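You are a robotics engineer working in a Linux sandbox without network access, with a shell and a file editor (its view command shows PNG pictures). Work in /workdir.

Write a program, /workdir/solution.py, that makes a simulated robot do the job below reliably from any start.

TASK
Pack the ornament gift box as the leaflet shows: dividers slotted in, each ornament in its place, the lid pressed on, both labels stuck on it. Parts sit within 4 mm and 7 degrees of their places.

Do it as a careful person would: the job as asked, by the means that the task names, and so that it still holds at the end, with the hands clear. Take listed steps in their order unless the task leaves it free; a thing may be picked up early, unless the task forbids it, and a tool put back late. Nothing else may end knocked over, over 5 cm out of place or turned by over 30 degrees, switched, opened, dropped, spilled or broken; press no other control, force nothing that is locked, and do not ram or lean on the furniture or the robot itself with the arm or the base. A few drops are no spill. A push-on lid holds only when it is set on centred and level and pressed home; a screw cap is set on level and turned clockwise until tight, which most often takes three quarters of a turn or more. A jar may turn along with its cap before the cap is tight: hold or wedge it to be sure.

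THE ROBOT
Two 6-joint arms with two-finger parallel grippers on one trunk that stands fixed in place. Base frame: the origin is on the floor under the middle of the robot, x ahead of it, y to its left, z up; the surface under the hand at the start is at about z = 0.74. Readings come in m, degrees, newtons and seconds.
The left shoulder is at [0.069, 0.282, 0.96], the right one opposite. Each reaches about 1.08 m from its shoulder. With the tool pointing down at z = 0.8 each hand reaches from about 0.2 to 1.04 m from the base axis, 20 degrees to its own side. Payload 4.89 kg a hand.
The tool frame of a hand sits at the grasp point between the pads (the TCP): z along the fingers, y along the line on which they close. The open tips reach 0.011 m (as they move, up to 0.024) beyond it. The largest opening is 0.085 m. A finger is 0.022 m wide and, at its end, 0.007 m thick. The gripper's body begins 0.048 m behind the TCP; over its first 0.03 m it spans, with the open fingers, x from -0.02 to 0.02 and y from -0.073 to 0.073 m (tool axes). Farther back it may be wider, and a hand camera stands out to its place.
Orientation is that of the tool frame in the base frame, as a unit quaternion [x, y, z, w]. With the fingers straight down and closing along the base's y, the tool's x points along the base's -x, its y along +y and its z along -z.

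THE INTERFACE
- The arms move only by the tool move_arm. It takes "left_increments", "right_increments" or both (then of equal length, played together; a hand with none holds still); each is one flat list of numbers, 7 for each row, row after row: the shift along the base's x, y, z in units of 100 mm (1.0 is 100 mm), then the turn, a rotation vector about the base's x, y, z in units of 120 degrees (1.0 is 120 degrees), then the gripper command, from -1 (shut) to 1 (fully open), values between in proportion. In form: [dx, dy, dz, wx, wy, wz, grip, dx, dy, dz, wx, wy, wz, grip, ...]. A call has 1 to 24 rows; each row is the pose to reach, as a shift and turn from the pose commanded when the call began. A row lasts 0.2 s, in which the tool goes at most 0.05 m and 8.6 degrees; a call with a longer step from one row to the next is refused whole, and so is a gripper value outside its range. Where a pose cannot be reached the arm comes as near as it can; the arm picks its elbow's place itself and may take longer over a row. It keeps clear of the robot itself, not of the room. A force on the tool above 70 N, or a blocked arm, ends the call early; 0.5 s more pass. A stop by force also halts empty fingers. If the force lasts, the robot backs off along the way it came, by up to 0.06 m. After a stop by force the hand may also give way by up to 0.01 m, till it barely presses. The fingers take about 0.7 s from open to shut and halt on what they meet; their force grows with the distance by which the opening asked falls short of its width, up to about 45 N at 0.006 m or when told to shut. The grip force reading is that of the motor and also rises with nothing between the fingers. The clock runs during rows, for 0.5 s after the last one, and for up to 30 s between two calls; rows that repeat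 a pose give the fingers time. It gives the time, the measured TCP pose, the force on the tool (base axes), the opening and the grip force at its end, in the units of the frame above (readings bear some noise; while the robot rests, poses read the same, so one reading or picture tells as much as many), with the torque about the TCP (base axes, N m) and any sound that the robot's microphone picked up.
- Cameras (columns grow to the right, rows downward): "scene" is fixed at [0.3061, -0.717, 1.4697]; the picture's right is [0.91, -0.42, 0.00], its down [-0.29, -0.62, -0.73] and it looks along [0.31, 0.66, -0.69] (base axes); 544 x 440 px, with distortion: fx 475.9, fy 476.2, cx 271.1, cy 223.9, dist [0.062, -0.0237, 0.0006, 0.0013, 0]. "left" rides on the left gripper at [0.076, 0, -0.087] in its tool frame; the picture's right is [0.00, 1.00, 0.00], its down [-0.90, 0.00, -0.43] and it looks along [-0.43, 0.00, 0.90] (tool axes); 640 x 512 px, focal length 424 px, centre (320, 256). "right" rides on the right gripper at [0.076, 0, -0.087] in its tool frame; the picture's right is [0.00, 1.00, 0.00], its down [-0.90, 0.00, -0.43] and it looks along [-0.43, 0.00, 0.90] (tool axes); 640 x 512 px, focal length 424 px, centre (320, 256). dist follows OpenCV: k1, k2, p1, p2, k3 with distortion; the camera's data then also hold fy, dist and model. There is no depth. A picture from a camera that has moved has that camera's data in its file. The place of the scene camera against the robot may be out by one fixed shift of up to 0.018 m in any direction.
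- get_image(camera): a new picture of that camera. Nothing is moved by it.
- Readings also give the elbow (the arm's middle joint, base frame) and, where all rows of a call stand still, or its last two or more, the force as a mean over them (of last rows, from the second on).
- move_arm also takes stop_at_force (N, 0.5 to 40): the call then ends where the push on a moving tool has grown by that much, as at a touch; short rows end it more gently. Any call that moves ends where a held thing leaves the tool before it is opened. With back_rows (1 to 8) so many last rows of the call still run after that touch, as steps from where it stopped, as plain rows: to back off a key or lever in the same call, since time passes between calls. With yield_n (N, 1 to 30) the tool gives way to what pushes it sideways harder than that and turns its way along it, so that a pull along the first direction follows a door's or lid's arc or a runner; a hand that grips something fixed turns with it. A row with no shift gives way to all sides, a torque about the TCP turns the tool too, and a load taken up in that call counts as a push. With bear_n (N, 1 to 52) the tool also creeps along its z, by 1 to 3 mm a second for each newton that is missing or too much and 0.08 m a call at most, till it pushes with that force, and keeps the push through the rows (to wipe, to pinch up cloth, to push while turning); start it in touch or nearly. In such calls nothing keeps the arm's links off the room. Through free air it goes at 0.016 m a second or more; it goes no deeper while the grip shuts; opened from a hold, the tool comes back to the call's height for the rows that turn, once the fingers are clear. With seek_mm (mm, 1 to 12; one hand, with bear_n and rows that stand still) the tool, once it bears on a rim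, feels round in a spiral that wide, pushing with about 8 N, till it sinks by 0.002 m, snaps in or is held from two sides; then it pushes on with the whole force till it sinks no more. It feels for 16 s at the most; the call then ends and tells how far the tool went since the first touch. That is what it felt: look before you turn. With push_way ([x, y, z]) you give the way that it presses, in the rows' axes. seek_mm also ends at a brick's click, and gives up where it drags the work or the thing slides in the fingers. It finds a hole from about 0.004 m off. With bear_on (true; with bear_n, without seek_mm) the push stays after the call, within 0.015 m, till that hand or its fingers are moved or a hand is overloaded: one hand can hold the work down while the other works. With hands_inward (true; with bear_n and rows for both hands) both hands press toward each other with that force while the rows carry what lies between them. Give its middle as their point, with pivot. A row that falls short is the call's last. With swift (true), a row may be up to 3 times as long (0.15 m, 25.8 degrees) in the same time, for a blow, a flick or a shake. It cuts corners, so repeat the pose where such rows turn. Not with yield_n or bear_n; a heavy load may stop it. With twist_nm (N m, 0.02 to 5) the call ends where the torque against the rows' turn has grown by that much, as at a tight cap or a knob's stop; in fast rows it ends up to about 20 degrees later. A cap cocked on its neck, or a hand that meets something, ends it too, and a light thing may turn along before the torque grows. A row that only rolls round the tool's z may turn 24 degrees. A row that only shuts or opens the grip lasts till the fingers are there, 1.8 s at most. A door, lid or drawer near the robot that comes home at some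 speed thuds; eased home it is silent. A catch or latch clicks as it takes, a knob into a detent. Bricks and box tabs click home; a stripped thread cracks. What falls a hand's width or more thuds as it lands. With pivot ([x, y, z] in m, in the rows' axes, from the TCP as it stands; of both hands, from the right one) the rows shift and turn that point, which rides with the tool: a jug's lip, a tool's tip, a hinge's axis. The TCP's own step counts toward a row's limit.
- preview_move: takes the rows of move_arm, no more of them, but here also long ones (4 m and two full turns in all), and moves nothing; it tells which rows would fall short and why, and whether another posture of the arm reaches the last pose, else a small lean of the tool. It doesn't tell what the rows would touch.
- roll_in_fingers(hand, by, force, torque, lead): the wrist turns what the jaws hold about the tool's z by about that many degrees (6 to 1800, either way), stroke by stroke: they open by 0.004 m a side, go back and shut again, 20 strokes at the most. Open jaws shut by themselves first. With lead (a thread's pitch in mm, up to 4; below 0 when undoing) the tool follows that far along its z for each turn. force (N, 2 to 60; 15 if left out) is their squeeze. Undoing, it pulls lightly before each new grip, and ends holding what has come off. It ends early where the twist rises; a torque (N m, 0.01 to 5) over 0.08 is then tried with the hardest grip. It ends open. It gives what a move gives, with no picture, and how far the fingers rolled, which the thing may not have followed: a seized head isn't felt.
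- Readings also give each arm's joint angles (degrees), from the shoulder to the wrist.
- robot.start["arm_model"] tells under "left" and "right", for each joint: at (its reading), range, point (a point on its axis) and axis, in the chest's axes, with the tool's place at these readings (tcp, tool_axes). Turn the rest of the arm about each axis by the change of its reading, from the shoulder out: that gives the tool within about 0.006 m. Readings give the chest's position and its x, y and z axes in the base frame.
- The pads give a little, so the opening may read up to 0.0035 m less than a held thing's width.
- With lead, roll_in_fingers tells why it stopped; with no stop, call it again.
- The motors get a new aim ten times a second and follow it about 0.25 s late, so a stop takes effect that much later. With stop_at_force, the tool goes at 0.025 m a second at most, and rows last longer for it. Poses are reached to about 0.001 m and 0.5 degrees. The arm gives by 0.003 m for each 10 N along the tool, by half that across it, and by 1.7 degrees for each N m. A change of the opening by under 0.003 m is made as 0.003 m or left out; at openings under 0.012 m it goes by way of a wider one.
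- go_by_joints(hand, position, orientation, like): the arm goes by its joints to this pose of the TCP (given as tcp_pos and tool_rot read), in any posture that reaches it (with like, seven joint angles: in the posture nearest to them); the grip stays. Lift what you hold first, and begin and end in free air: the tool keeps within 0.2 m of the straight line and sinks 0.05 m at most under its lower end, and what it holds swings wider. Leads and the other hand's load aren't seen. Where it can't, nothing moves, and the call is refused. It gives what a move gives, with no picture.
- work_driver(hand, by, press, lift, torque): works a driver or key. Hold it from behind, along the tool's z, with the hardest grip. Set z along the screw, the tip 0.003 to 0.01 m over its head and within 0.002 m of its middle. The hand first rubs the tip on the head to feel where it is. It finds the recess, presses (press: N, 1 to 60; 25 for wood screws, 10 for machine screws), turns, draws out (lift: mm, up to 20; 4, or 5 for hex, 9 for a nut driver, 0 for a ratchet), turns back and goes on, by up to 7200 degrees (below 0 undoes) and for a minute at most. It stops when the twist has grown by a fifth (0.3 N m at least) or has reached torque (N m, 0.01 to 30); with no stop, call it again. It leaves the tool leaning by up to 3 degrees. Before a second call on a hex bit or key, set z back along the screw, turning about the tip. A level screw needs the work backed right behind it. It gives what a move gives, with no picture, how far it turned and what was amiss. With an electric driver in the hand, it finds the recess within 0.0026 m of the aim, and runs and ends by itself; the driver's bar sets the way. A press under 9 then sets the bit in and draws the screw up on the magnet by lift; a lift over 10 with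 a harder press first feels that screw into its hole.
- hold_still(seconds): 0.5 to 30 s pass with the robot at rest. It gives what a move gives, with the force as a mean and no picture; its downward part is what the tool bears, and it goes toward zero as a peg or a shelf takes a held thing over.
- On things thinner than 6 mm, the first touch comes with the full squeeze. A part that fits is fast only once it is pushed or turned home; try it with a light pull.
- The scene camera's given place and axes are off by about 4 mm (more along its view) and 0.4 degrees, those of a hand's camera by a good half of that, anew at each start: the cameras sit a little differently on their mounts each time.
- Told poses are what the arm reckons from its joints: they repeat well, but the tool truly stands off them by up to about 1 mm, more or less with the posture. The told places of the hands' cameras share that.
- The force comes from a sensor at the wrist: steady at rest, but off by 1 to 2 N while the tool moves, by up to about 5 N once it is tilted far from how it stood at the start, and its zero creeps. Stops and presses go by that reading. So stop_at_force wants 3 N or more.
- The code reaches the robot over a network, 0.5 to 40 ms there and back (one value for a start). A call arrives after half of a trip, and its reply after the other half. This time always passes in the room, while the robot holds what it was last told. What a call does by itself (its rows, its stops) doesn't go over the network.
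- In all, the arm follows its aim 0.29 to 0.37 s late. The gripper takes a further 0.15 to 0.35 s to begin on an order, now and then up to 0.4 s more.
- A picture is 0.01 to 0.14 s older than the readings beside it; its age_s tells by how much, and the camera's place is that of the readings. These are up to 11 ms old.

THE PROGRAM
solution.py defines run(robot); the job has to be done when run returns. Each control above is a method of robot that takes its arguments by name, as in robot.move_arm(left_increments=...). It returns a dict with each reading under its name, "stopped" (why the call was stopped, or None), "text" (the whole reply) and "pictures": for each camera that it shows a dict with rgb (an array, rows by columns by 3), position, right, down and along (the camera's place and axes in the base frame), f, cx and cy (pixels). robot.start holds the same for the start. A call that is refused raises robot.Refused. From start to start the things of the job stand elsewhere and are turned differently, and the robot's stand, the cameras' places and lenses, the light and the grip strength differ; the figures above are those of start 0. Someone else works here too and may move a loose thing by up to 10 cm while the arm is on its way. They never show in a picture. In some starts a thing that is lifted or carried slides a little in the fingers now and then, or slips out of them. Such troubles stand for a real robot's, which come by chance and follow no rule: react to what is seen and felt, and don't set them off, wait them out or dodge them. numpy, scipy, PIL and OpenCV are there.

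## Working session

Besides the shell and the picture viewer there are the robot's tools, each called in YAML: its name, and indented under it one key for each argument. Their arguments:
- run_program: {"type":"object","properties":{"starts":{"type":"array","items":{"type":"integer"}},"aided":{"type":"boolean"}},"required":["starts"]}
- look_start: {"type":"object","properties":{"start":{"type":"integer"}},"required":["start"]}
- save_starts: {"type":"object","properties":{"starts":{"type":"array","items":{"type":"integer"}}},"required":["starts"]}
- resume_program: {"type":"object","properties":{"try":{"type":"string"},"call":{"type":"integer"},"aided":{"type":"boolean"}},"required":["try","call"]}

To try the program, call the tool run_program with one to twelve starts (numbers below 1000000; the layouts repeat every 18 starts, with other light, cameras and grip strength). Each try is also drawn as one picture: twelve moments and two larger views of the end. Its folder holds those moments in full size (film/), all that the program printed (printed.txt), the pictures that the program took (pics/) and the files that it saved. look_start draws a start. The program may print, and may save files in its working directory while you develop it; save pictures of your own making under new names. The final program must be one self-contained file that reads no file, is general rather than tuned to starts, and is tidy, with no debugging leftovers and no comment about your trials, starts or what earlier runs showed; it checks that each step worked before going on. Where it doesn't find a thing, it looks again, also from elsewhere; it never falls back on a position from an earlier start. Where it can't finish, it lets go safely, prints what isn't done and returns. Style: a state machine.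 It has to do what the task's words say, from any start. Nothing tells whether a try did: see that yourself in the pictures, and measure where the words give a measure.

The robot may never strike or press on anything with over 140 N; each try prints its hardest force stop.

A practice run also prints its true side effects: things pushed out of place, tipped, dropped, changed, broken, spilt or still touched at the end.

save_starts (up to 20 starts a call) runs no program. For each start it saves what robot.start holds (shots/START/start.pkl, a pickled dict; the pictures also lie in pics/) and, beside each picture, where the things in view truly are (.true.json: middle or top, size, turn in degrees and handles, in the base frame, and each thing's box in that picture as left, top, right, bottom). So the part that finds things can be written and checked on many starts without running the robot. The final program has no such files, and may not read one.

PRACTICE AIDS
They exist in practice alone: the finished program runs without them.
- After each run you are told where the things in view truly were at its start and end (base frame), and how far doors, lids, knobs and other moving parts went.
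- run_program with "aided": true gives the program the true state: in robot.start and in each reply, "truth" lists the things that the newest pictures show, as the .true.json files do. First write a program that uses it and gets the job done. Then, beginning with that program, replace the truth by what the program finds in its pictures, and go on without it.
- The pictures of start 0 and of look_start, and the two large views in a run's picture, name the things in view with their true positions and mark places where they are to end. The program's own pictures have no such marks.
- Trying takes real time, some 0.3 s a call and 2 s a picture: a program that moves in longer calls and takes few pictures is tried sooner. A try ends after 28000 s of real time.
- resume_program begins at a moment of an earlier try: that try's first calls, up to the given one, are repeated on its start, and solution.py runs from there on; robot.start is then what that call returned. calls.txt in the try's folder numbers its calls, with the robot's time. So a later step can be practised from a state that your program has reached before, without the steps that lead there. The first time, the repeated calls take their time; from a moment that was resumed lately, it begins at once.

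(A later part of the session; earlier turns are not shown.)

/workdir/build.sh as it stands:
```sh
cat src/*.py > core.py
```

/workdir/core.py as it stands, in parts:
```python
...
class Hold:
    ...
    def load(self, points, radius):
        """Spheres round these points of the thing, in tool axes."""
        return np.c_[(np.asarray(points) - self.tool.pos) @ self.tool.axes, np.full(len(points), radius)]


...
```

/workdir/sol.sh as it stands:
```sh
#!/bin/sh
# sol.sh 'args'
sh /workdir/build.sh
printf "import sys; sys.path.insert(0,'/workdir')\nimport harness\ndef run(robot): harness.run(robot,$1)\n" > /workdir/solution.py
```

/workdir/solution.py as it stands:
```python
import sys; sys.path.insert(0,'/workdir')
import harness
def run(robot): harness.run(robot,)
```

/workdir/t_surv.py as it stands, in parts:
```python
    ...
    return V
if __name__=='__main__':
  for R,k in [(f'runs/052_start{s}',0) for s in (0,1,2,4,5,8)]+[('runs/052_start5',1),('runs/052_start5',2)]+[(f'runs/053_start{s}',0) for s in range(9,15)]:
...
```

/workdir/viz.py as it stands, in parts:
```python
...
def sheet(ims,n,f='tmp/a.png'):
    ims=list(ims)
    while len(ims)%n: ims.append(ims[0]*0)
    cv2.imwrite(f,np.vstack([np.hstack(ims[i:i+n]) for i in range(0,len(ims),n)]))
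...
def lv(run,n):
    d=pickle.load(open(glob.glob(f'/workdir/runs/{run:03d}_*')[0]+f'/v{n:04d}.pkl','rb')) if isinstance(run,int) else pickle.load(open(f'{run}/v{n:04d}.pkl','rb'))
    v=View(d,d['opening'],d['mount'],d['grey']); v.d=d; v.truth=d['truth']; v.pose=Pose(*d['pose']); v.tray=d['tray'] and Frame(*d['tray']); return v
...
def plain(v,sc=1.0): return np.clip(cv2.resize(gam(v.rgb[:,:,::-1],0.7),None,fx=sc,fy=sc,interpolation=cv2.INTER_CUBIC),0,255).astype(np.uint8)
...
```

run_program:
  starts: [18,24,25,28,29,30,31,32]
  aided: true

```text
start 18: the program ran to its end; ended at 1076 s after 566 calls; force stops 0; side effects: none; picture: runs/062_start18/film.png
truly, at the start (base frame, m): large kraft tray middle [0.674, -0.017, 0.762], turned -93.0 degrees; long divider middle [0.795, -0.017, 0.764], turned -89.0 degrees; short divider middle [0.829, -0.016, 0.764], turned -89.0 degrees; short divider middle [0.863, -0.015, 0.764], turned -89.0 degrees; red bauble middle [0.613, 0.172, 0.764], turned 70.0 degrees; red bauble middle [0.479, 0.311, 0.76], turned 46.0 degrees; gold bauble middle [0.717, 0.26, 0.764], turned -2.0 degrees; gold bauble middle [0.827, 0.187, 0.764], turned -169.0 degrees; red yarn ball middle [0.83, 0.093, 0.756], turned 101.0 degrees; red yarn ball middle [0.407, 0.286, 0.756], turned -175.0 degrees; gilded pine cone middle [0.731, 0.325, 0.759], turned -180.0 degrees; gilded pine cone middle [0.732, 0.205, 0.759], turned 0.0 degrees; berry sprig middle [0.717, 0.413, 0.757], turned 57.0 degrees; cinnamon bundle middle [0.845, 0.329, 0.756], turned -90.0 degrees; berry sprig middle [0.509, 0.053, 0.754], turned 179.0 degrees; cinnamon bundle middle [1.006, 0.342, 0.752], turned -86.0 degrees
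truly, at the end (base frame, m): large kraft tray middle [0.679, -0.026, 0.762], turned -94.0 degrees; long divider middle [0.679, -0.025, 0.762], turned -94.0 degrees; short divider middle [0.683, 0.032, 0.762], turned 176.0 degrees; short divider middle [0.675, -0.083, 0.762], turned 176.0 degrees; red bauble middle [0.625, 0.064, 0.763], turned -6.0 degrees; red bauble middle [0.727, -0.117, 0.763], turned 160.0 degrees; gold bauble middle [0.612, -0.109, 0.763], turned 35.0 degrees; gold bauble middle [0.744, 0.057, 0.763], turned -177.0 degrees; red yarn ball middle [0.708, 0.056, 0.76], turned 37.0 degrees; red yarn ball middle [0.649, -0.109, 0.76], turned 103.0 degrees; gilded pine cone middle [0.696, -0.108, 0.76], turned -5.0 degrees; gilded pine cone middle [0.659, 0.058, 0.76], turned 177.0 degrees; berry sprig middle [0.701, -0.027, 0.758], turned -4.0 degrees; cinnamon bundle middle [0.618, -0.021, 0.756], turned -95.0 degrees; berry sprig middle [0.657, -0.023, 0.758], turned 176.0 degrees; cinnamon bundle middle [0.741, -0.029, 0.756], turned -94.0 degrees
Not done: the caution label (it seems to be 6 mm and 0 degrees off its place)
calls 566 pics 110 t 1075.6

start 24: the program ran to its end; ended at 1141 s after 583 calls; force stops 0; side effects: none; picture: runs/062_start24/film.png
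truly, at the start (base frame, m): large kraft tray middle [0.63, -0.041, 0.762], turned -10.0 degrees; long divider middle [0.838, -0.016, 0.764], turned -90.0 degrees; short divider middle [0.872, -0.016, 0.764], turned -90.0 degrees; short divider middle [0.906, -0.016, 0.764], turned -90.0 degrees; red bauble middle [0.571, 0.378, 0.76], turned 68.0 degrees; red bauble middle [0.657, 0.098, 0.76], turned 83.0 degrees; gold bauble middle [0.706, 0.23, 0.764], turned -105.0 degrees; gold bauble middle [0.502, 0.184, 0.76], turned -94.0 degrees; red yarn ball middle [0.761, 0.09, 0.756], turned -51.0 degrees; red yarn ball middle [0.559, 0.272, 0.756], turned -1.0 degrees; gilded pine cone middle [0.773, 0.32, 0.759], turned 180.0 degrees; gilded pine cone middle [0.773, 0.2, 0.759], turned 0.0 degrees; berry sprig middle [0.858, 0.456, 0.754], turned -62.0 degrees; cinnamon bundle middle [0.842, 0.33, 0.756], turned -92.0 degrees; berry sprig middle [0.828, 0.198, 0.758], turned 0.0 degrees; cinnamon bundle middle [0.993, 0.295, 0.752], turned 132.0 degrees
truly, at the end (base frame, m): large kraft tray middle [0.628, -0.044, 0.762], turned -11.0 degrees; long divider middle [0.628, -0.044, 0.762], turned 169.0 degrees; short divider middle [0.571, -0.033, 0.762], turned -101.0 degrees; short divider middle [0.684, -0.056, 0.762], turned -101.0 degrees; red bauble middle [0.725, -0.001, 0.763], turned 39.0 degrees; red bauble middle [0.532, -0.087, 0.763], turned 65.0 degrees; gold bauble middle [0.7, -0.12, 0.763], turned 61.0 degrees; gold bauble middle [0.554, 0.031, 0.763], turned -86.0 degrees; red yarn ball middle [0.549, -0.004, 0.76], turned -34.0 degrees; red yarn ball middle [0.705, -0.084, 0.76], turned 2.0 degrees; gilded pine cone middle [0.714, -0.036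, 0.76], turned 78.0 degrees; gilded pine cone middle [0.541, -0.052, 0.76], turned -100.0 degrees; berry sprig middle [0.632, -0.023, 0.758], turned 79.0 degrees; cinnamon bundle middle [0.616, -0.105, 0.756], turned -11.0 degrees; berry sprig middle [0.624, -0.066, 0.758], turned -101.0 degrees; cinnamon bundle middle [0.641, 0.019, 0.756], turned 169.0 degrees
Not done: the second pine cone (it seems to be 1 mm and 9 degrees off its place); the price label (it seems to be 4 mm and 0 degrees off its place)
calls 583 pics 112 t 1140.7

start 25: the program ran to its end; ended at 1109 s after 574 calls; force stops 0; side effects: none; picture: runs/062_start25/film.png
truly, at the start (base frame, m): large kraft tray middle [0.67, 0.025, 0.762], turned -90.0 degrees; long divider middle [0.794, 0.014, 0.764], turned -95.0 degrees; short divider middle [0.828, 0.011, 0.764], turned -95.0 degrees; short divider middle [0.862, 0.009, 0.764], turned -95.0 degrees; red bauble middle [0.493, 0.402, 0.76], turned -143.0 degrees; red bauble middle [0.663, 0.25, 0.766], turned -90.0 degrees; gold bauble middle [0.409, 0.154, 0.76], turned -32.0 degrees; gold bauble middle [0.643, 0.189, 0.764], turned -60.0 degrees; red yarn ball middle [0.824, 0.358, 0.76], turned 122.0 degrees; red yarn ball middle [0.831, 0.427, 0.76], turned 52.0 degrees; gilded pine cone middle [0.723, 0.37, 0.759], turned 180.0 degrees; gilded pine cone middle [0.723, 0.25, 0.759], turned 0.0 degrees; berry sprig middle [0.527, 0.071, 0.754], turned 9.0 degrees; cinnamon bundle middle [0.737, 0.506, 0.752], turned 39.0 degrees; berry sprig middle [0.817, 0.24, 0.758], turned 97.0 degrees; cinnamon bundle middle [0.994, 0.297, 0.752], turned 141.0 degrees
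truly, at the end (base frame, m): large kraft tray middle [0.663, 0.024, 0.762], turned -91.0 degrees; long divider middle [0.663, 0.024, 0.762], turned -91.0 degrees; short divider middle [0.663, 0.081, 0.762], turned 180.0 degrees; short divider middle [0.661, -0.034, 0.762], turned 179.0 degrees; red bauble middle [0.722, -0.067, 0.763], turned -37.0 degrees; red bauble middle [0.606, 0.113, 0.763], turned -175.0 degrees; gold bauble middle [0.602, -0.063, 0.763], turned 104.0 degrees; gold bauble middle [0.725, 0.111, 0.763], turned 161.0 degrees; red yarn ball middle [0.688, 0.107, 0.76], turned 26.0 degrees; red yarn ball middle [0.637, -0.06, 0.76], turned -39.0 degrees; gilded pine cone middle [0.687, -0.06, 0.76], turned -2.0 degrees; gilded pine cone middle [0.64, 0.109, 0.76], turned -180.0 degrees; berry sprig middle [0.64, 0.024, 0.758], turned 179.0 degrees; cinnamon bundle middle [0.727, 0.022, 0.756], turned -91.0 degrees; berry sprig middle [0.684, 0.023, 0.758], turned -1.0 degrees; cinnamon bundle middle [0.6, 0.023, 0.756], turned 89.0 degrees
The box is packed.
calls 574 pics 109 t 1108.5

start 28: the program ran to its end; ended at 1157 s after 536 calls; force stops 0; side effects: none; picture: runs/062_start28/film.png
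truly, at the start (base frame, m): large kraft tray middle [0.525, -0.004, 0.762], turned 124.0 degrees; long divider middle [0.814, 0.046, 0.764], turned -111.0 degrees; short divider middle [0.846, 0.034, 0.764], turned -111.0 degrees; short divider middle [0.878, 0.022, 0.764], turned -111.0 degrees; red bauble middle [0.514, 0.184, 0.76], turned -7.0 degrees; red bauble middle [0.738, -0.014, 0.76], turned 80.0 degrees; gold bauble middle [0.907, 0.21, 0.764], turned -176.0 degrees; gold bauble middle [0.729, 0.133, 0.76], turned 116.0 degrees; red yarn ball middle [0.849, 0.233, 0.76], turned 60.0 degrees; red yarn ball middle [1.006, 0.402, 0.756], turned 176.0 degrees; gilded pine cone middle [0.773, 0.37, 0.759], turned 180.0 degrees; gilded pine cone middle [0.773, 0.25, 0.759], turned 0.0 degrees; berry sprig middle [0.775, 0.462, 0.757], turned -170.0 degrees; cinnamon bundle middle [0.624, 0.433, 0.756], turned -2.0 degrees; berry sprig middle [1.003, 0.325, 0.754], turned -111.0 degrees; cinnamon bundle middle [0.926, 0.47, 0.752], turned -163.0 degrees
truly, at the end (base frame, m): large kraft tray middle [0.525, -0.006, 0.762], turned 123.0 degrees; long divider middle [0.525, -0.006, 0.762], turned -57.0 degrees; short divider middle [0.493, 0.042, 0.762], turned -147.0 degrees; short divider middle [0.556, -0.054, 0.762], turned -147.0 degrees; red bauble middle [0.622, -0.048, 0.763], turned -42.0 degrees; gold bauble middle [0.522, -0.111, 0.763], turned 45.0 degrees; gold bauble middle [0.527, 0.098, 0.763], turned 136.0 degrees; red yarn ball middle [0.499, 0.078, 0.76], turned 14.0 degrees; red yarn ball middle [0.551, -0.089, 0.76], turned 78.0 degrees; gilded pine cone middle [0.591, -0.063, 0.76], turned 32.0 degrees; gilded pine cone middle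 [0.459, 0.05, 0.76], turned -145.0 degrees; berry sprig middle [0.507, -0.02, 0.758], turned -147.0 degrees; cinnamon bundle middle [0.472, -0.041, 0.756], turned -57.0 degrees; berry sprig middle [0.544, 0.011, 0.759], turned -151.0 degrees; cinnamon bundle middle [0.576, 0.027, 0.756], turned 124.0 degrees; striped price label middle [0.615, -0.238, 0.78], turned 23.0 degrees
Not done: the second berry sprig (no arm can take it); the lid (it caught on the tray's rim); the price label; the caution label
calls 536 pics 114 t 1156.5

start 29: the program ran to its end; ended at 1265 s after 680 calls; force stops 0; side effects: none; picture: runs/062_start29/film.png
truly, at the start (base frame, m): large kraft tray middle [0.426, -0.063, 0.762], turned 175.0 degrees; long divider middle [0.667, -0.069, 0.764], turned -70.0 degrees; short divider middle [0.699, -0.058, 0.764], turned -70.0 degrees; short divider middle [0.731, -0.046, 0.764], turned -70.0 degrees; red bauble middle [0.413, 0.112, 0.76], turned -166.0 degrees; red bauble middle [0.532, 0.163, 0.764], turned -172.0 degrees; gold bauble middle [0.514, 0.446, 0.76], turned -75.0 degrees; gold bauble middle [0.353, 0.32, 0.76], turned 82.0 degrees; red yarn ball middle [0.532, 0.071, 0.756], turned 90.0 degrees; red yarn ball middle [0.354, 0.173, 0.756], turned -77.0 degrees; gilded pine cone middle [0.623, 0.32, 0.759], turned 180.0 degrees; gilded pine cone middle [0.623, 0.2, 0.759], turned 0.0 degrees; berry sprig middle [0.678, 0.324, 0.758], turned 0.0 degrees; cinnamon bundle middle [0.764, 0.305, 0.756], turned -137.0 degrees; berry sprig middle [0.622, 0.07, 0.754], turned -92.0 degrees; cinnamon bundle middle [0.742, 0.162, 0.756], turned 122.0 degrees
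truly, at the end (base frame, m): large kraft tray middle [0.422, -0.063, 0.762], turned 175.0 degrees; long divider middle [0.422, -0.063, 0.762], turned 175.0 degrees; short divider middle [0.365, -0.058, 0.762], turned -95.0 degrees; gold bauble middle [0.502, -0.13, 0.763], turned 105.0 degrees; gold bauble middle [0.341, 0.005, 0.763], turned 89.0 degrees; red yarn ball middle [0.34, -0.031, 0.76], turned 109.0 degrees; red yarn ball middle [0.503, -0.093, 0.76], turned -35.0 degrees; cinnamon bundle middle [0.426, 0.0, 0.756], turned 175.0 degrees; berry sprig middle [0.421, -0.083, 0.758], turned -95.0 degrees; cinnamon bundle middle [0.417, -0.125, 0.756], turned 175.0 degrees; striped price label middle [0.45, -0.254, 0.78], turned 7.0 degrees; plain caution label middle [0.457, -0.318, 0.78], turned 7.0 degrees; clear rosette lid middle [0.422, -0.063, 0.781], turned -5.0 degrees; label dispenser middle [0.478, -0.283, 0.76], turned -83.0 degrees; stock card middle [0.615, 0.26, 0.744], turned -90.0 degrees
Not done: the price label (it was not found); the caution label (it was not found)
calls 680 pics 153 t 1264.5

start 30: the program ran to its end; ended at 1191 s after 633 calls; force stops 0; side effects: none; picture: runs/062_start30/film.png
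truly, at the start (base frame, m): large kraft tray middle [0.553, -0.073, 0.762], turned 82.0 degrees; long divider middle [0.753, -0.077, 0.764], turned -57.0 degrees; short divider middle [0.781, -0.059, 0.764], turned -57.0 degrees; short divider middle [0.81, -0.04, 0.764], turned -57.0 degrees; red bauble middle [0.799, 0.216, 0.764], turned -15.0 degrees; red bauble middle [0.663, 0.16, 0.764], turned -114.0 degrees; gold bauble middle [0.492, 0.35, 0.76], turned 162.0 degrees; gold bauble middle [0.689, 0.097, 0.76], turned 99.0 degrees; red yarn ball middle [0.627, 0.083, 0.756], turned -54.0 degrees; red yarn ball middle [0.512, 0.086, 0.756], turned 105.0 degrees; gilded pine cone middle [0.723, 0.32, 0.759], turned 180.0 degrees; gilded pine cone middle [0.723, 0.2, 0.759], turned 0.0 degrees; berry sprig middle [0.821, 0.439, 0.754], turned -106.0 degrees; cinnamon bundle middle [0.933, 0.231, 0.752], turned -3.0 degrees; berry sprig middle [0.815, 0.142, 0.758], turned 103.0 degrees; cinnamon bundle middle [0.953, 0.317, 0.752], turned 2.0 degrees
truly, at the end (base frame, m): large kraft tray middle [0.559, -0.072, 0.762], turned 81.0 degrees; long divider middle [0.53, -0.068, 0.745], turned 81.0 degrees; short divider middle [0.567, -0.016, 0.765], turned -7.0 degrees; short divider middle [0.55, -0.129, 0.765], turned 172.0 degrees; red bauble middle [0.604, -0.163, 0.763], turned 163.0 degrees; red bauble middle [0.512, 0.021, 0.763], turned -175.0 degrees; gold bauble middle [0.487, -0.148, 0.763], turned -106.0 degrees; gold bauble middle [0.631, 0.007, 0.763], turned -18.0 degrees; red yarn ball middle [0.522, -0.152, 0.763], turned -120.0 degrees; red yarn ball middle [0.595, 0.007, 0.76], turned 65.0 degrees; gilded pine cone middle [0.568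, -0.16, 0.76], turned -10.0 degrees; gilded pine cone middle [0.547, 0.015, 0.763], turned 172.0 degrees; berry sprig middle [0.582, -0.077, 0.758], turned -9.0 degrees; cinnamon bundle middle [0.496, -0.061, 0.756], turned -99.0 degrees; berry sprig middle [0.54, -0.069, 0.761], turned 171.0 degrees; cinnamon bundle middle [0.621, -0.081, 0.756], turned -98.0 degrees
Not done: the first cinnamon bundle (it seems to be 5 mm and 0 degrees off its place)
calls 633 pics 117 t 1191.5

start 31: the program ran to its end; ended at 1113 s after 610 calls; force stops 0; side effects: none; picture: runs/062_start31/film.png
truly, at the start (base frame, m): large kraft tray middle [0.621, 0.005, 0.762], turned 77.0 degrees; long divider middle [0.78, 0.03, 0.764], turned -106.0 degrees; short divider middle [0.813, 0.02, 0.764], turned -106.0 degrees; short divider middle [0.846, 0.011, 0.764], turned -106.0 degrees; red bauble middle [0.659, 0.482, 0.764], turned 12.0 degrees; red bauble middle [0.482, 0.218, 0.76], turned -92.0 degrees; gold bauble middle [0.718, 0.179, 0.76], turned -129.0 degrees; gold bauble middle [0.736, 0.472, 0.764], turned -173.0 degrees; red yarn ball middle [0.573, 0.517, 0.756], turned 41.0 degrees; red yarn ball middle [0.635, 0.344, 0.76], turned -179.0 degrees; gilded pine cone middle [0.773, 0.42, 0.759], turned 180.0 degrees; gilded pine cone middle [0.773, 0.3, 0.759], turned 0.0 degrees; berry sprig middle [0.615, 0.176, 0.754], turned 77.0 degrees; cinnamon bundle middle [0.953, 0.466, 0.754], turned -21.0 degrees; berry sprig middle [0.869, 0.265, 0.758], turned 57.0 degrees; cinnamon bundle middle [0.982, 0.365, 0.752], turned -119.0 degrees
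truly, at the end (base frame, m): large kraft tray middle [0.62, -0.002, 0.762], turned 79.0 degrees; long divider middle [0.62, -0.001, 0.762], turned -101.0 degrees; short divider middle [0.632, 0.055, 0.762], turned 168.0 degrees; short divider middle [0.609, -0.057, 0.762], turned 169.0 degrees; red bauble middle [0.659, -0.097, 0.763], turned 110.0 degrees; red bauble middle [0.578, 0.096, 0.763], turned -175.0 degrees; gold bauble middle [0.692, 0.064, 0.763], turned 98.0 degrees; gold bauble middle [0.545, -0.075, 0.763], turned -50.0 degrees; red yarn ball middle [0.581, -0.078, 0.76], turned -71.0 degrees; red yarn ball middle [0.66, 0.077, 0.76], turned 73.0 degrees; gilded pine cone middle [0.627, -0.088, 0.76], turned -13.0 degrees; gilded pine cone middle [0.612, 0.087, 0.76], turned 170.0 degrees; berry sprig middle [0.598, 0.004, 0.758], turned 168.0 degrees; cinnamon bundle middle [0.681, -0.014, 0.756], turned -101.0 degrees; berry sprig middle [0.641, -0.006, 0.758], turned -12.0 degrees; cinnamon bundle middle [0.557, 0.01, 0.756], turned 79.0 degrees
Not done: the price label (the fingers met something on the way to it)
calls 610 pics 146 t 1112.7

start 32: the program ran to its end; ended at 1115 s after 594 calls; force stops 0; side effects: none; picture: runs/062_start32/film.png
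truly, at the start (base frame, m): large kraft tray middle [0.606, -0.061, 0.762], turned 110.0 degrees; long divider middle [0.848, -0.025, 0.764], turned -90.0 degrees; short divider middle [0.882, -0.025, 0.764], turned -90.0 degrees; short divider middle [0.916, -0.025, 0.764], turned -90.0 degrees; red bauble middle [0.422, 0.11, 0.76], turned -156.0 degrees; red bauble middle [0.691, 0.168, 0.764], turned 8.0 degrees; gold bauble middle [0.886, 0.089, 0.76], turned -74.0 degrees; gold bauble middle [0.641, 0.144, 0.764], turned -85.0 degrees; red yarn ball middle [0.638, 0.444, 0.756], turned 102.0 degrees; red yarn ball middle [0.53, 0.136, 0.756], turned -120.0 degrees; gilded pine cone middle [0.775, 0.319, 0.759], turned -178.0 degrees; gilded pine cone middle [0.779, 0.199, 0.759], turned 2.0 degrees; berry sprig middle [0.501, 0.316, 0.754], turned -98.0 degrees; cinnamon bundle middle [0.932, 0.36, 0.755], turned -24.0 degrees; berry sprig middle [0.793, 0.1, 0.757], turned 23.0 degrees; cinnamon bundle middle [0.892, 0.223, 0.756], turned -92.0 degrees
truly, at the end (base frame, m): large kraft tray middle [0.609, -0.062, 0.762], turned 110.0 degrees; long divider middle [0.609, -0.063, 0.762], turned -70.0 degrees; short divider middle [0.59, -0.009, 0.762], turned -160.0 degrees; short divider middle [0.628, -0.117, 0.762], turned -160.0 degrees; red bauble middle [0.693, -0.123, 0.763], turned -4.0 degrees; red bauble middle [0.525, -0.002, 0.763], turned -74.0 degrees; gold bauble middle [0.581, -0.166, 0.763], turned 171.0 degrees; gold bauble middle [0.637, 0.037, 0.763], turned -179.0 degrees; red yarn ball middle [0.614, -0.148, 0.76], turned -17.0 degrees; red yarn ball middle [0.604, 0.026, 0.76], turned -162.0 degrees; gilded pine cone middle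 [0.658, -0.132, 0.76], turned 18.0 degrees; gilded pine cone middle [0.556, 0.008, 0.76], turned -159.0 degrees; berry sprig middle [0.63, -0.055, 0.758], turned 20.0 degrees; cinnamon bundle middle [0.666, -0.042, 0.756], turned -70.0 degrees; berry sprig middle [0.587, -0.07, 0.758], turned -160.0 degrees; cinnamon bundle middle [0.55, -0.083, 0.756], turned -71.0 degrees
Not done: the caution label (no arm can take it)
calls 594 pics 124 t 1113.7
```

```bash
cd /workdir && python3 sm.py 62
```

```text
062_start18 4:-2,0 | 5:2,-0 C2 | 6:-0,-1 | 7:-1,-2 | 8:2,-1 | 9:-1,-1 | 10:-0,-0 | 11:-3,-3 t58 | 12:-0,-0 | 13:1,1 A1 | 14:0,0 | 15:0,0 C2 | 17:0,1 | 18:6,0
062_start24 4:1,0 | 5:2,0 C3 | 6:2,-1 | 7:1,-1 | 8:2,-1 | 9:-0,-0 | 10:2,0 | 11:-1,0 | 12:1,1 | 13:-0,-0 A1 | 14:1,1 | 15:1,0 A1 | 17:4,1 | 18:3,-0
062_start25 4:1,1 C2 | 5:-0,-1 | 6:-0,-1 LEFT2 | 7:-0,1 LEFT1 | 8:3,-3 | 9:-2,0 | 10:4,0 t59 | 11:-2,-2 | 12:-1,3 A1 LEFT1 | 13:-1,-1 | 14:-0,1 | 15:-1,-1 C2 LEFT2 | 17:-1,2 | 18:1,2
062_start28 4:-1,1 | 5:-0,-0 | 6:0,-0 | 7:0,-1 A1 C2 | 8:1,-1 | 9:-2,-1 | 10:1,-1 | 11:-2,-1 | 12:0,0 | 13:1,1 | 14:-2,1 | 15:FAIL A1 S1 F5 <the left arm stopped in row 16 (left hand)> <no arm can take it>x5 LEFT2 | 16:FAIL <it caught on the tray's rim>x6
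062_start29 4:2,-0 | 5:1,0 | 6:0,-0 | 7:1,-1 C2 | 8:1,1 | 9:-0,-1 | 10:1,-2 | 11:-1,-1 | 12:-0,-0 | 13:1,2 | 14:-1,-2 | 15:-1,2 | 17:FAIL F10 | 18:FAIL F10
062_start30 2:A1 <it did not go all the way down>x2 | 3:F1 <the right arm stopped in row 5 (right hand> LEFT2 | 4:2,0 | 5:-1,0 | 6:1,-1 | 7:1,-0 LEFT1 | 8:2,0 | 9:-0,-1 | 10:1,-1 | 11:1,-0 | 12:3,5 t60 | 13:2,1 F1 | 14:0,-2 | 15:0,0 A1 | 17:1,-1 | 18:1,0
062_start31 1:<the tray was not where it had been>x2 | 4:2,1 | 5:1,-1 | 6:1,-0 | 7:2,-2 S1 F1 | 8:1,-2 | 9:-1,-0 | 10:2,0 | 11:0,-1 | 12:-1,2 | 13:1,0 | 14:1,2 | 15:-0,-0 | 16:<it caught on the tray's rim> | 17:FAIL F5 <the fingers met something on the way to it>x6 | 18:1,3
062_start32 4:0,1 | 5:2,-0 C2 | 6:0,2 | 7:2,-0 A1 | 8:0,0 | 9:-2,-3 t54 | 10:1,-1 | 11:-2,-1 | 12:0,1 | 13:-1,-1 | 14:0,2 C2 | 15:-1,0 | 17:0,1 | 18:FAIL F5 <no arm can take it>x6
```

```bash
cd /workdir && for s in 18 24 29 31 32; do echo == $s; sed -n '/^#17/,$p' runs/062_start$s/log.txt | head -14 | cut -c1-170; done; cat mv.py
```

```text
== 18
#17 the price label  @470 t=884
   find>pick @472 cpu 0
   pick>place @481 cpu 1 right lean 45 yaw 109 open 33 w 0.3 
   place>check @512 cpu 1 trayerr [ 0.7 -1.4  0.1]
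   check>done @517 cpu 1 seen 0.82 [0.2 1.1 0. ] 0.0 trayerr [ 0.2 -2.4 -0.1]
#18 the caution label  @517 t=973
   find>pick @519 cpu 0
   pick>place @530 cpu 1 left lean 45 yaw 108 open 33 w 0.3 
   place>check @561 cpu 1 trayerr [-1.3 -0.7  0.2]
   check>done @564 cpu 0 seen 0.72 [5.6 0.4 0. ] 0.0 trayerr [-0.9 -0.1  0. ]
Not done: the caution label (it seems to be 6 mm and 0 degrees off its place)
calls 566 pics 110 t 1075.6
== 24
#17 the price label  @483 t=940
   find>pick @485 cpu 0
   pick>place @494 cpu 2 right lean 45 yaw 117 open 33 w 0.3 
   place>check @526 cpu 1 trayerr [ 1.4  0.  -0.4]
   check>done @529 cpu 0 seen 0.62 [4.  1.4 0. ] 0.0 trayerr [ 1.2  1.2 -0.1]
#18 the caution label  @529 t=1031
   find>pick @531 cpu 0
   pick>place @544 cpu 3 left lean 38 yaw 116 open 36 w 0.3 
   place>check @579 cpu 2 trayerr [0.6 0.1 0.2]
   check>done @582 cpu 0 seen 0.82 [ 2.6 -0.3  0. ] 0.0 trayerr [ 0.8 -0.3  0. ]
Not done: the second pine cone (it seems to be 1 mm and 9 degrees off its place); the price label (it seems to be 4 mm and 0 degrees off its place)
calls 583 pics 112 t 1140.7
== 29
#17 the price label  @440 t=832
   find>pick @442 cpu 0
   pick>find @450 cpu 2 left lean 38 yaw 97 open 36 w 36.0 
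   find>pick @453 cpu 0
   pick>find @461 cpu 2 left lean 38 yaw 97 open 36 w 36.3 
   find>pick @464 cpu 0
   pick>find @472 cpu 2 left lean 38 yaw 97 open 36 w 36.0 
   find>pick @475 cpu 0
   pick>find @483 cpu 2 left lean 38 yaw 97 open 36 w 36.3 
   find>pick @486 cpu 0
   pick>find @494 cpu 2 left lean 38 yaw 97 open 36 w 36.3 
   find>pick @497 cpu 0
   pick>find @505 cpu 2 left lean 38 yaw 97 open 36 w 36.3 
   find>pick @508 cpu 0
== 31
#17 the price label  @478 t=892
   find>pick @480 cpu 0
the price label: the fingers met something on the way to it
   recover>check @487 cpu 0
   check>find @493 cpu 1 trayerr [-1.3  1.   0.4]
   find>pick @495 cpu 0
the price label: the fingers met something on the way to it
   recover>check @502 cpu 0
   check>find @508 cpu 1 trayerr [-0.4  1.4 -0.3]
   find>pick @510 cpu 0
the price label: the fingers met something on the way to it
   recover>check @517 cpu 0
   check>find @523 cpu 1 trayerr [-0.8  1.   0.1]
   find>pick @525 cpu 0
== 32
#17 the price label  @477 t=929
   find>pick @479 cpu 0
   pick>place @488 cpu 2 right lean 45 yaw -71 open 33 w 0.3 
   place>check @519 cpu 1 trayerr [-1.3 -0.  -0.3]
   check>done @522 cpu 0 seen 0.78 [0.5 1.4 0. ] 0.0 trayerr [-1.9 -0.3 -0.4]
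#18 the caution label  @522 t=1018
   find>pick @524 cpu 0
the caution label: no arm can take it
   recover>check @529 cpu 0
   check>find @535 cpu 1 trayerr [-1.6  1.4 -0.4]
   find>pick @537 cpu 0
the caution label: no arm can take it
   recover>check @542 cpu 0
   check>find @548 cpu 1 trayerr [-1.4  1.6 -0.4]
import re,sys,glob
r,s=sys.argv[1].split(':'); a,b=map(int,sys.argv[2:4])
for l in open(glob.glob('/workdir/runs/%03d_start%s'%(int(r),s))[0]+'/moves.txt'):
    m=re.match(r'(\d+) ',l)
    if m and a<=int(m[1])<=b: print(re.sub(r'\s+',' ',re.sub(r'T \[.*?\] ','',l) if len(sys.argv)<5 else l).replace('stop None','').replace('stopped in row','!').replace('hand): the','')[:140])
```

```bash
cd /workdir && cat > t_lab.py <<'E'
from viz import *
import os,sys
def views(R,name,tags):
    for f in sorted(os.listdir(R)):
        if f[0]=='v' and f.endswith('pkl') and int(f[1:5])>380:
            v=lv(R,int(f[1:5])); v.n=int(f[1:5])
            if name in v.d['tag'][0] and v.d['tag'][1] in tags: yield v
if __name__=='__main__':
    ims=[]
    for a in sys.argv[1:]:
        R,n=a.split(':')
        for k in n.split(','):
            v=lv('runs/'+R,int(k)); ims.append(plain(v,0.8)); cv2.putText(ims[-1],R[-7:]+' '+k,(5,15),0,.5,(0,0,255))
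    sheet(ims,3)
E
python3 - <<'E'
import sys; sys.path.insert(0,'/workdir')
from t_lab import *
for s in (18,24,29,31,32):
    print(s,[(v.n,v.d['tag'][0][4],v.d['tag'][1]) for v in views(f'runs/062_start{s}','label',('find','pick','place','check'))][:14])
E
```

```text
18 [(472, 'p', 'find'), (475, 'p', 'pick'), (477, 'p', 'pick'), (481, 'p', 'pick'), (483, 'p', 'place'), (515, 'p', 'check'), (517, 'p', 'check'), (519, 'c', 'find'), (524, 'c', 'pick'), (526, 'c', 'pick'), (530, 'c', 'pick'), (533, 'c', 'place'), (564, 'c', 'check')]
24 [(485, 'p', 'find'), (488, 'p', 'pick'), (490, 'p', 'pick'), (494, 'p', 'pick'), (497, 'p', 'place'), (529, 'p', 'check'), (531, 'c', 'find'), (537, 'c', 'pick'), (540, 'c', 'pick'), (544, 'c', 'pick'), (547, 'c', 'place'), (549, 'c', 'place'), (551, 'c', 'place'), (582, 'c', 'check')]
29 [(442, 'p', 'find'), (448, 'p', 'pick'), (450, 'p', 'pick'), (453, 'p', 'find'), (459, 'p', 'pick'), (461, 'p', 'pick'), (464, 'p', 'find'), (470, 'p', 'pick'), (472, 'p', 'pick'), (475, 'p', 'find'), (481, 'p', 'pick'), (483, 'p', 'pick'), (486, 'p', 'find'), (492, 'p', 'pick')]
31 [(480, 'p', 'find'), (483, 'p', 'pick'), (485, 'p', 'pick'), (489, 'p', 'check'), (491, 'p', 'check'), (493, 'p', 'check'), (495, 'p', 'find'), (498, 'p', 'pick'), (500, 'p', 'pick'), (504, 'p', 'check'), (506, 'p', 'check'), (508, 'p', 'check'), (510, 'p', 'find'), (513, 'p', 'pick')]
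32 [(479, 'p', 'find'), (482, 'p', 'pick'), (484, 'p', 'pick'), (488, 'p', 'pick'), (490, 'p', 'place'), (522, 'p', 'check'), (524, 'c', 'find'), (531, 'c', 'check'), (533, 'c', 'check'), (535, 'c', 'check'), (537, 'c', 'find'), (544, 'c', 'check'), (546, 'c', 'check'), (548, 'c', 'check')]
```

```bash
cd /workdir && python3 t_lab.py 062_start18:526,530,533,564 062_start24:490,494,497,529 062_start29:442,450 062_start31:480,485; python3 mv.py 62:31 484 487; python3 mv.py 62:18 527 561
```

```text
484 r t904 [ 625.9 -140.6 818.7] F [ 0.8 0.3 -1.2] w 32.8 rows 17  
486 r t906 [ 639.6 -150.8 802.2] F [ 1.1 0. -0.3] w 32.8 rows 8 stop 5 ! 8 (right  force on the tool changed 
487 r t908 [ 638.7 -150. 831.6] F [ 0.2 0.5 -1.8] w 32.8 rows 7  
527 l t996 [ 470.5 -231.6 797.6] F [-0.1 1. -0.5] w 32.8 rows 8 stop 5 
528 l t998 [ 470.4 -231.5 797.5] F [-0.6 0.9 -0.9] w 0.3 rows 2  
529 l t1001 [ 470.4 -231.7 847.3] F [ 0.4 1.1 -1.7] w 0.3 rows 12  
531 l t1006 [612.8 -85.1 880. ] F [-0.2 0. -1.2] w 0.3 rows 22  
532 l t1011 [735.2 40.1 866.7] F [0.5 0. 0.2] w 0.3 rows 21  
534 l t1013 [735.2 39.9 866.8] F [ 0.2 -0.1 0.2] w 0.3 rows 4  
535 r t1018 [ 601.3 -121.1 826.2] F [-0.2 -0.4 1.3] w 0.0 rows 16  
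536 r t1020 [ 601.5 -121. 807.7] F [ 0.6 -0.1 2.9] w 0.0 rows 8 stop 5 ! 8 (right  force on the tool changed 
537 r t1021 [ 601.3 -121.4 806.5] F [-0.4 -0.4 10.9] w 0.0 rows 5  
538 l t1023 [735.7 40.7 840.6] F [0.6 0.1 0.2] w 0.3 rows 3  
539 l t1026 [734.5 30. 815.4] F [0.6 1.4 1.4] w 0.3 rows 15  
540 l t1027 [734.5 30. 815.3] F [0.5 0.9 1.4] w 0.3 rows 2  
541 l t1030 [735.1 29.7 810.7] F [0.7 0.4 0. ] w 0.3 rows 7 stop 10 ! 7 (left  force on the tool changed 
542 l t1031 [735. 30.1 812.5] F [ 1. 0.1 -1.1] w 0.3 rows 2  
543 l t1032 [734.9 30.2 812.7] F [ 0.3 -0.1 -1.2] w 10.9 rows 2  
544 l t1034 [734.8 29.9 811. ] F [ 1.1 0.1 -0.1] w 11.2 rows 6 stop 10 ! 6 (left  force on the tool changed 
545 l t1035 [734.6 29.9 811.8] F [ 0.3 0. -1.2] w 10.9 rows 2  
546 l t1036 [734.5 29.9 812. ] F [ 0.5 0. -1.5] w 16.0 rows 2  
547 l t1038 [734.3 29.9 812.2] F [ 0.6 -0.2 -1.5] w 22.1 rows 2  
548 l t1039 [734.6 29.8 811.8] F [ 0.7 0. -1.1] w 28.0 rows 2  
549 l t1040 [734.5 29.8 812. ] F [ 0.3 -0.2 -1.4] w 36.1 rows 2  
550 l t1042 [734.3 29.8 812.2] F [ 0.4 0.2 -1.1] w 45.9 rows 2  
551 l t1044 [734.1 29.8 832.2] F [ 0.3 -0.1 -1.9] w 45.9 rows 8  
552 l t1046 [735.1 37.8 821.6] F [ 0.2 -0.4 -1.2] w 27.2 rows 5  
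553 l t1048 [734.8 37.8 810.1] F [ 0.4 -0.4 0.4] w 27.2 rows 11 stop 10 ! 11 (left  force on the tool changed 
554 l t1050 [735.3 37.8 822. ] F [ 0. -0.1 -1.8] w 27.2 rows 4  
555 l t1052 [735.2 37.9 822. ] F [ 0.5 -0.3 -1.6] w 0.0 rows 5  
556 l t1055 [735.4 37.7 810.4] F [ 0.5 -0.5 0.2] w 0.0 rows 11 stop 10 ! 11 (left  force on the tool changed 
557 l t1056 [734.7 38. 821.9] F [ 0.3 0.1 -1.5] w 0.0 rows 5  
558 l t1058 [735.3 37.7 879.8] F [ 0. -0.3 -1.8] w 0.0 rows 3  
559 r t1060 [ 602. -120.4 833. ] F [ 0. -0.4 0.4] w 0.0 rows 9  
560 r t1061 [ 602. -120.4 832.9] F [-0.5 -0.5 0.5] w 0.0 rows 2  
561 r t1062 [ 601.9 -121.3 836.9] F [ 0.1 -0.5 0.6] w 0.0 rows 2  
```

View /workdir/tmp/a.png

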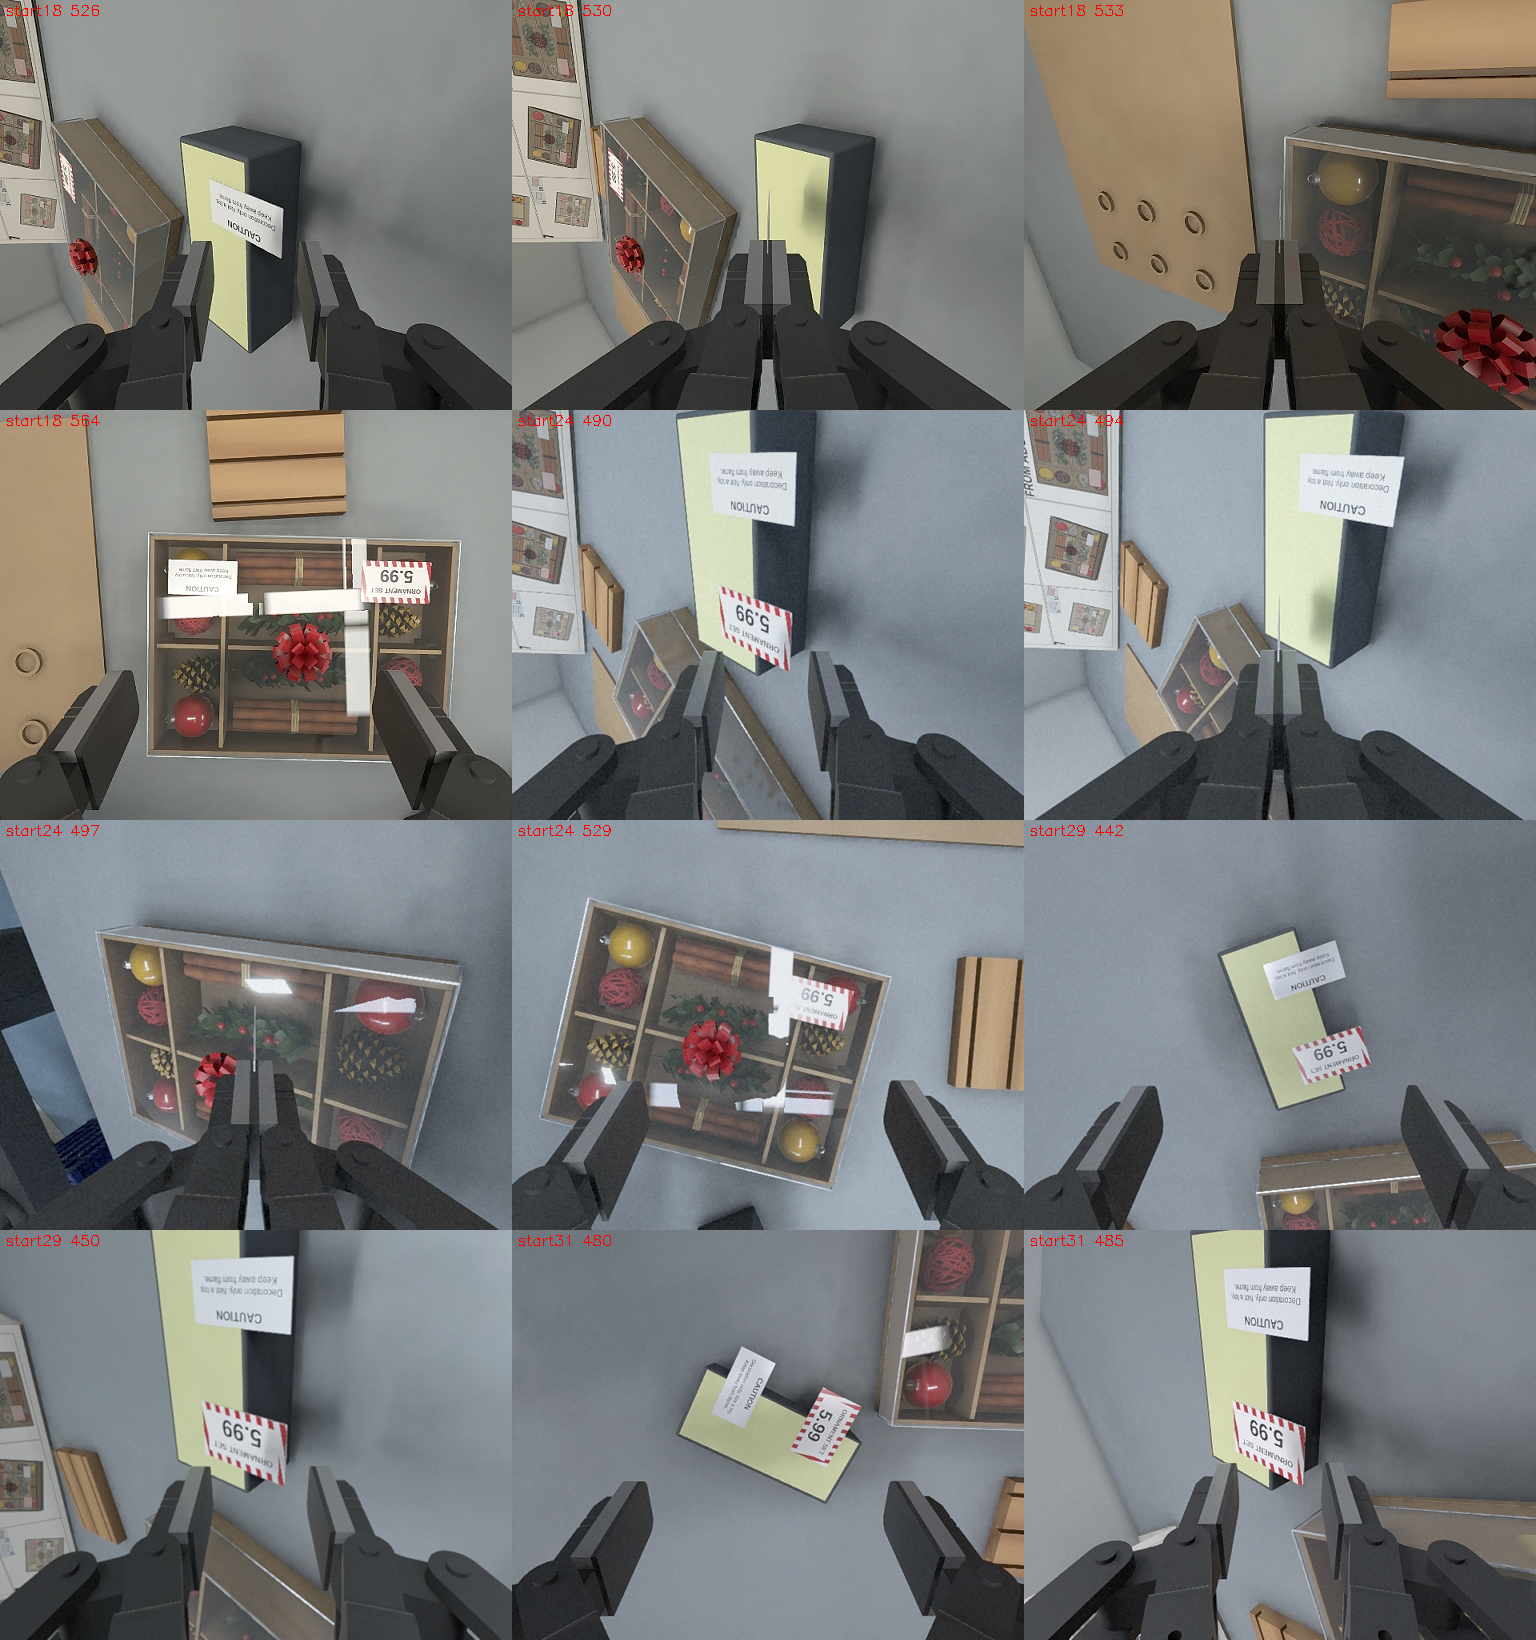

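```bash
cd /workdir; for R in runs/05[2-9]_* runs/06*; do grep -H "seen" $R/log.txt | sed 's/log.txt.*seen//' | cut -c6-80; done
```

```text
052_start1/ 0.78 [1.  2.5 0. ] 0.0 trayerr [0.1 1.3 0. ]
052_start1/ 0.82 [ 0.6 -0.2  0. ] 0.0 trayerr [ 0.4  1.2 -0. ]
052_start2/ 0.77 [ 6.  -1.9  0. ] 0.0 trayerr [ 0.3  0.2 -0.4]
052_start2/ 0.81 [6. 5. 0.] 1.7 trayerr [ 0.1  0.3 -0.5]
052_start4/ 0.81 [ 5.4 -0.6  0. ] 0.0 trayerr [1.3 0.9 0. ]
052_start4/ 0.62 [ 1.1 -1.2  0. ] 0.0 trayerr [ 1.2  0.8 -0.1]
052_start5/ 0.67 [-2.7 -3.2  0. ] -1.2 trayerr [ 0.7 -0.2  0.1]
052_start5/ 0.80 [ 0.8 -1.7  0. ] -1.3 trayerr [-0.   0.3 -0.4]
052_start8/ 0.86 [-0.9 -1.6  0. ] 0.0 trayerr [ 0.1  0.7 -0.1]
052_start8/ 0.70 [-0.9 -1.6  0. ] 0.0 trayerr [-0.2  1.4 -0.1]
055_start2/ 0.72 [ 0.4 -1.6  0. ] 0.0 trayerr [ 0.3 -0.1 -0.4]
055_start2/ 0.83 [ 1.8 -1.5  0. ] 0.0 trayerr [-0.4  0.3 -0.5]
056_start2/ 0.73 [0.8 0.1 0. ] 0.0 trayerr [ 0.3  0.1 -0.3]
056_start2/ 0.83 [ 1.7 -0.1  0. ] 0.0 trayerr [-0.5 -0.2 -0.6]
061_start17/ 0.69 [1.5 1.  0. ] 0.0 trayerr [ 1.4  1.6 -0.6]
061_start17/ 0.81 [2.5 0.4 0. ] 0.0 trayerr [-0.3  0.3  0.2]
061_start3/ 0.56 [ 0.8 -0.   0. ] 0.0 trayerr [-0.8  1.6  0.4]
061_start9/ 0.82 [-0.8  0.   0. ] 0.0 trayerr [ 0.2  0.8 -0.3]
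061_start9/ 0.59 [ 0.8 -0.   0. ] 0.0 trayerr [ 0.4  1.1 -0.4]
062_start18/ 0.82 [0.2 1.1 0. ] 0.0 trayerr [ 0.2 -2.4 -0.1]
062_start18/ 0.72 [5.6 0.4 0. ] 0.0 trayerr [-0.9 -0.1  0. ]
062_start24/ 0.62 [4.  1.4 0. ] 0.0 trayerr [ 1.2  1.2 -0.1]
062_start24/ 0.82 [ 2.6 -0.3  0. ] 0.0 trayerr [ 0.8 -0.3  0. ]
062_start25/ 0.77 [-0.9  2.5  0. ] 0.0 trayerr [-0.6 -0.4  0.2]
062_start25/ 0.81 [0.6 2.3 0. ] 0.0 trayerr [-1.3  0.2  0.2]
062_start30/ 0.75 [ 0.9 -0.7  0. ] 0.0 trayerr [-0.3  0.9  0.5]
062_start30/ 0.59 [0.8 0.1 0. ] 0.0 trayerr [-0.2 -0.6  0.1]
062_start31/ 0.72 [1.1 2.8 0. ] 0.0 trayerr [-0.2  1.7 -0.4]
062_start32/ 0.78 [0.5 1.4 0. ] 0.0 trayerr [-1.9 -0.3 -0.4]
```

```bash
cd /workdir && python3 - <<'E'
import json,glob
for f in sorted(glob.glob('shots/*/pics/*scene*.true.json'))[:18]:
    d=json.load(open(f)); L=d if isinstance(d,list) else d.get('things',d)
    for x in L:
        if 'label' in x['name']: print(f[6:8],{k:v for k,v in x.items() if k!='box'})
    break
import sys; sys.path.insert(0,'.')
from t_lab import *
for s in (18,24,29,31,32):
  for v in views(f'runs/062_start{s}','label',('find','check')):
    for x in v.truth or []:
        if 'label' in x['name']: print(s,v.n,x['name'],x['centre'],x.get('size'),x['yaw'],x.get('tilt'))
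    if v.n>535: break
E
```

```text
(no output)
```

```bash
cd /workdir
sh sol.sh "first=18,restore='/workdir/runs/062_start18/state18.pkl',film=True"
```

```text
(no output)
```

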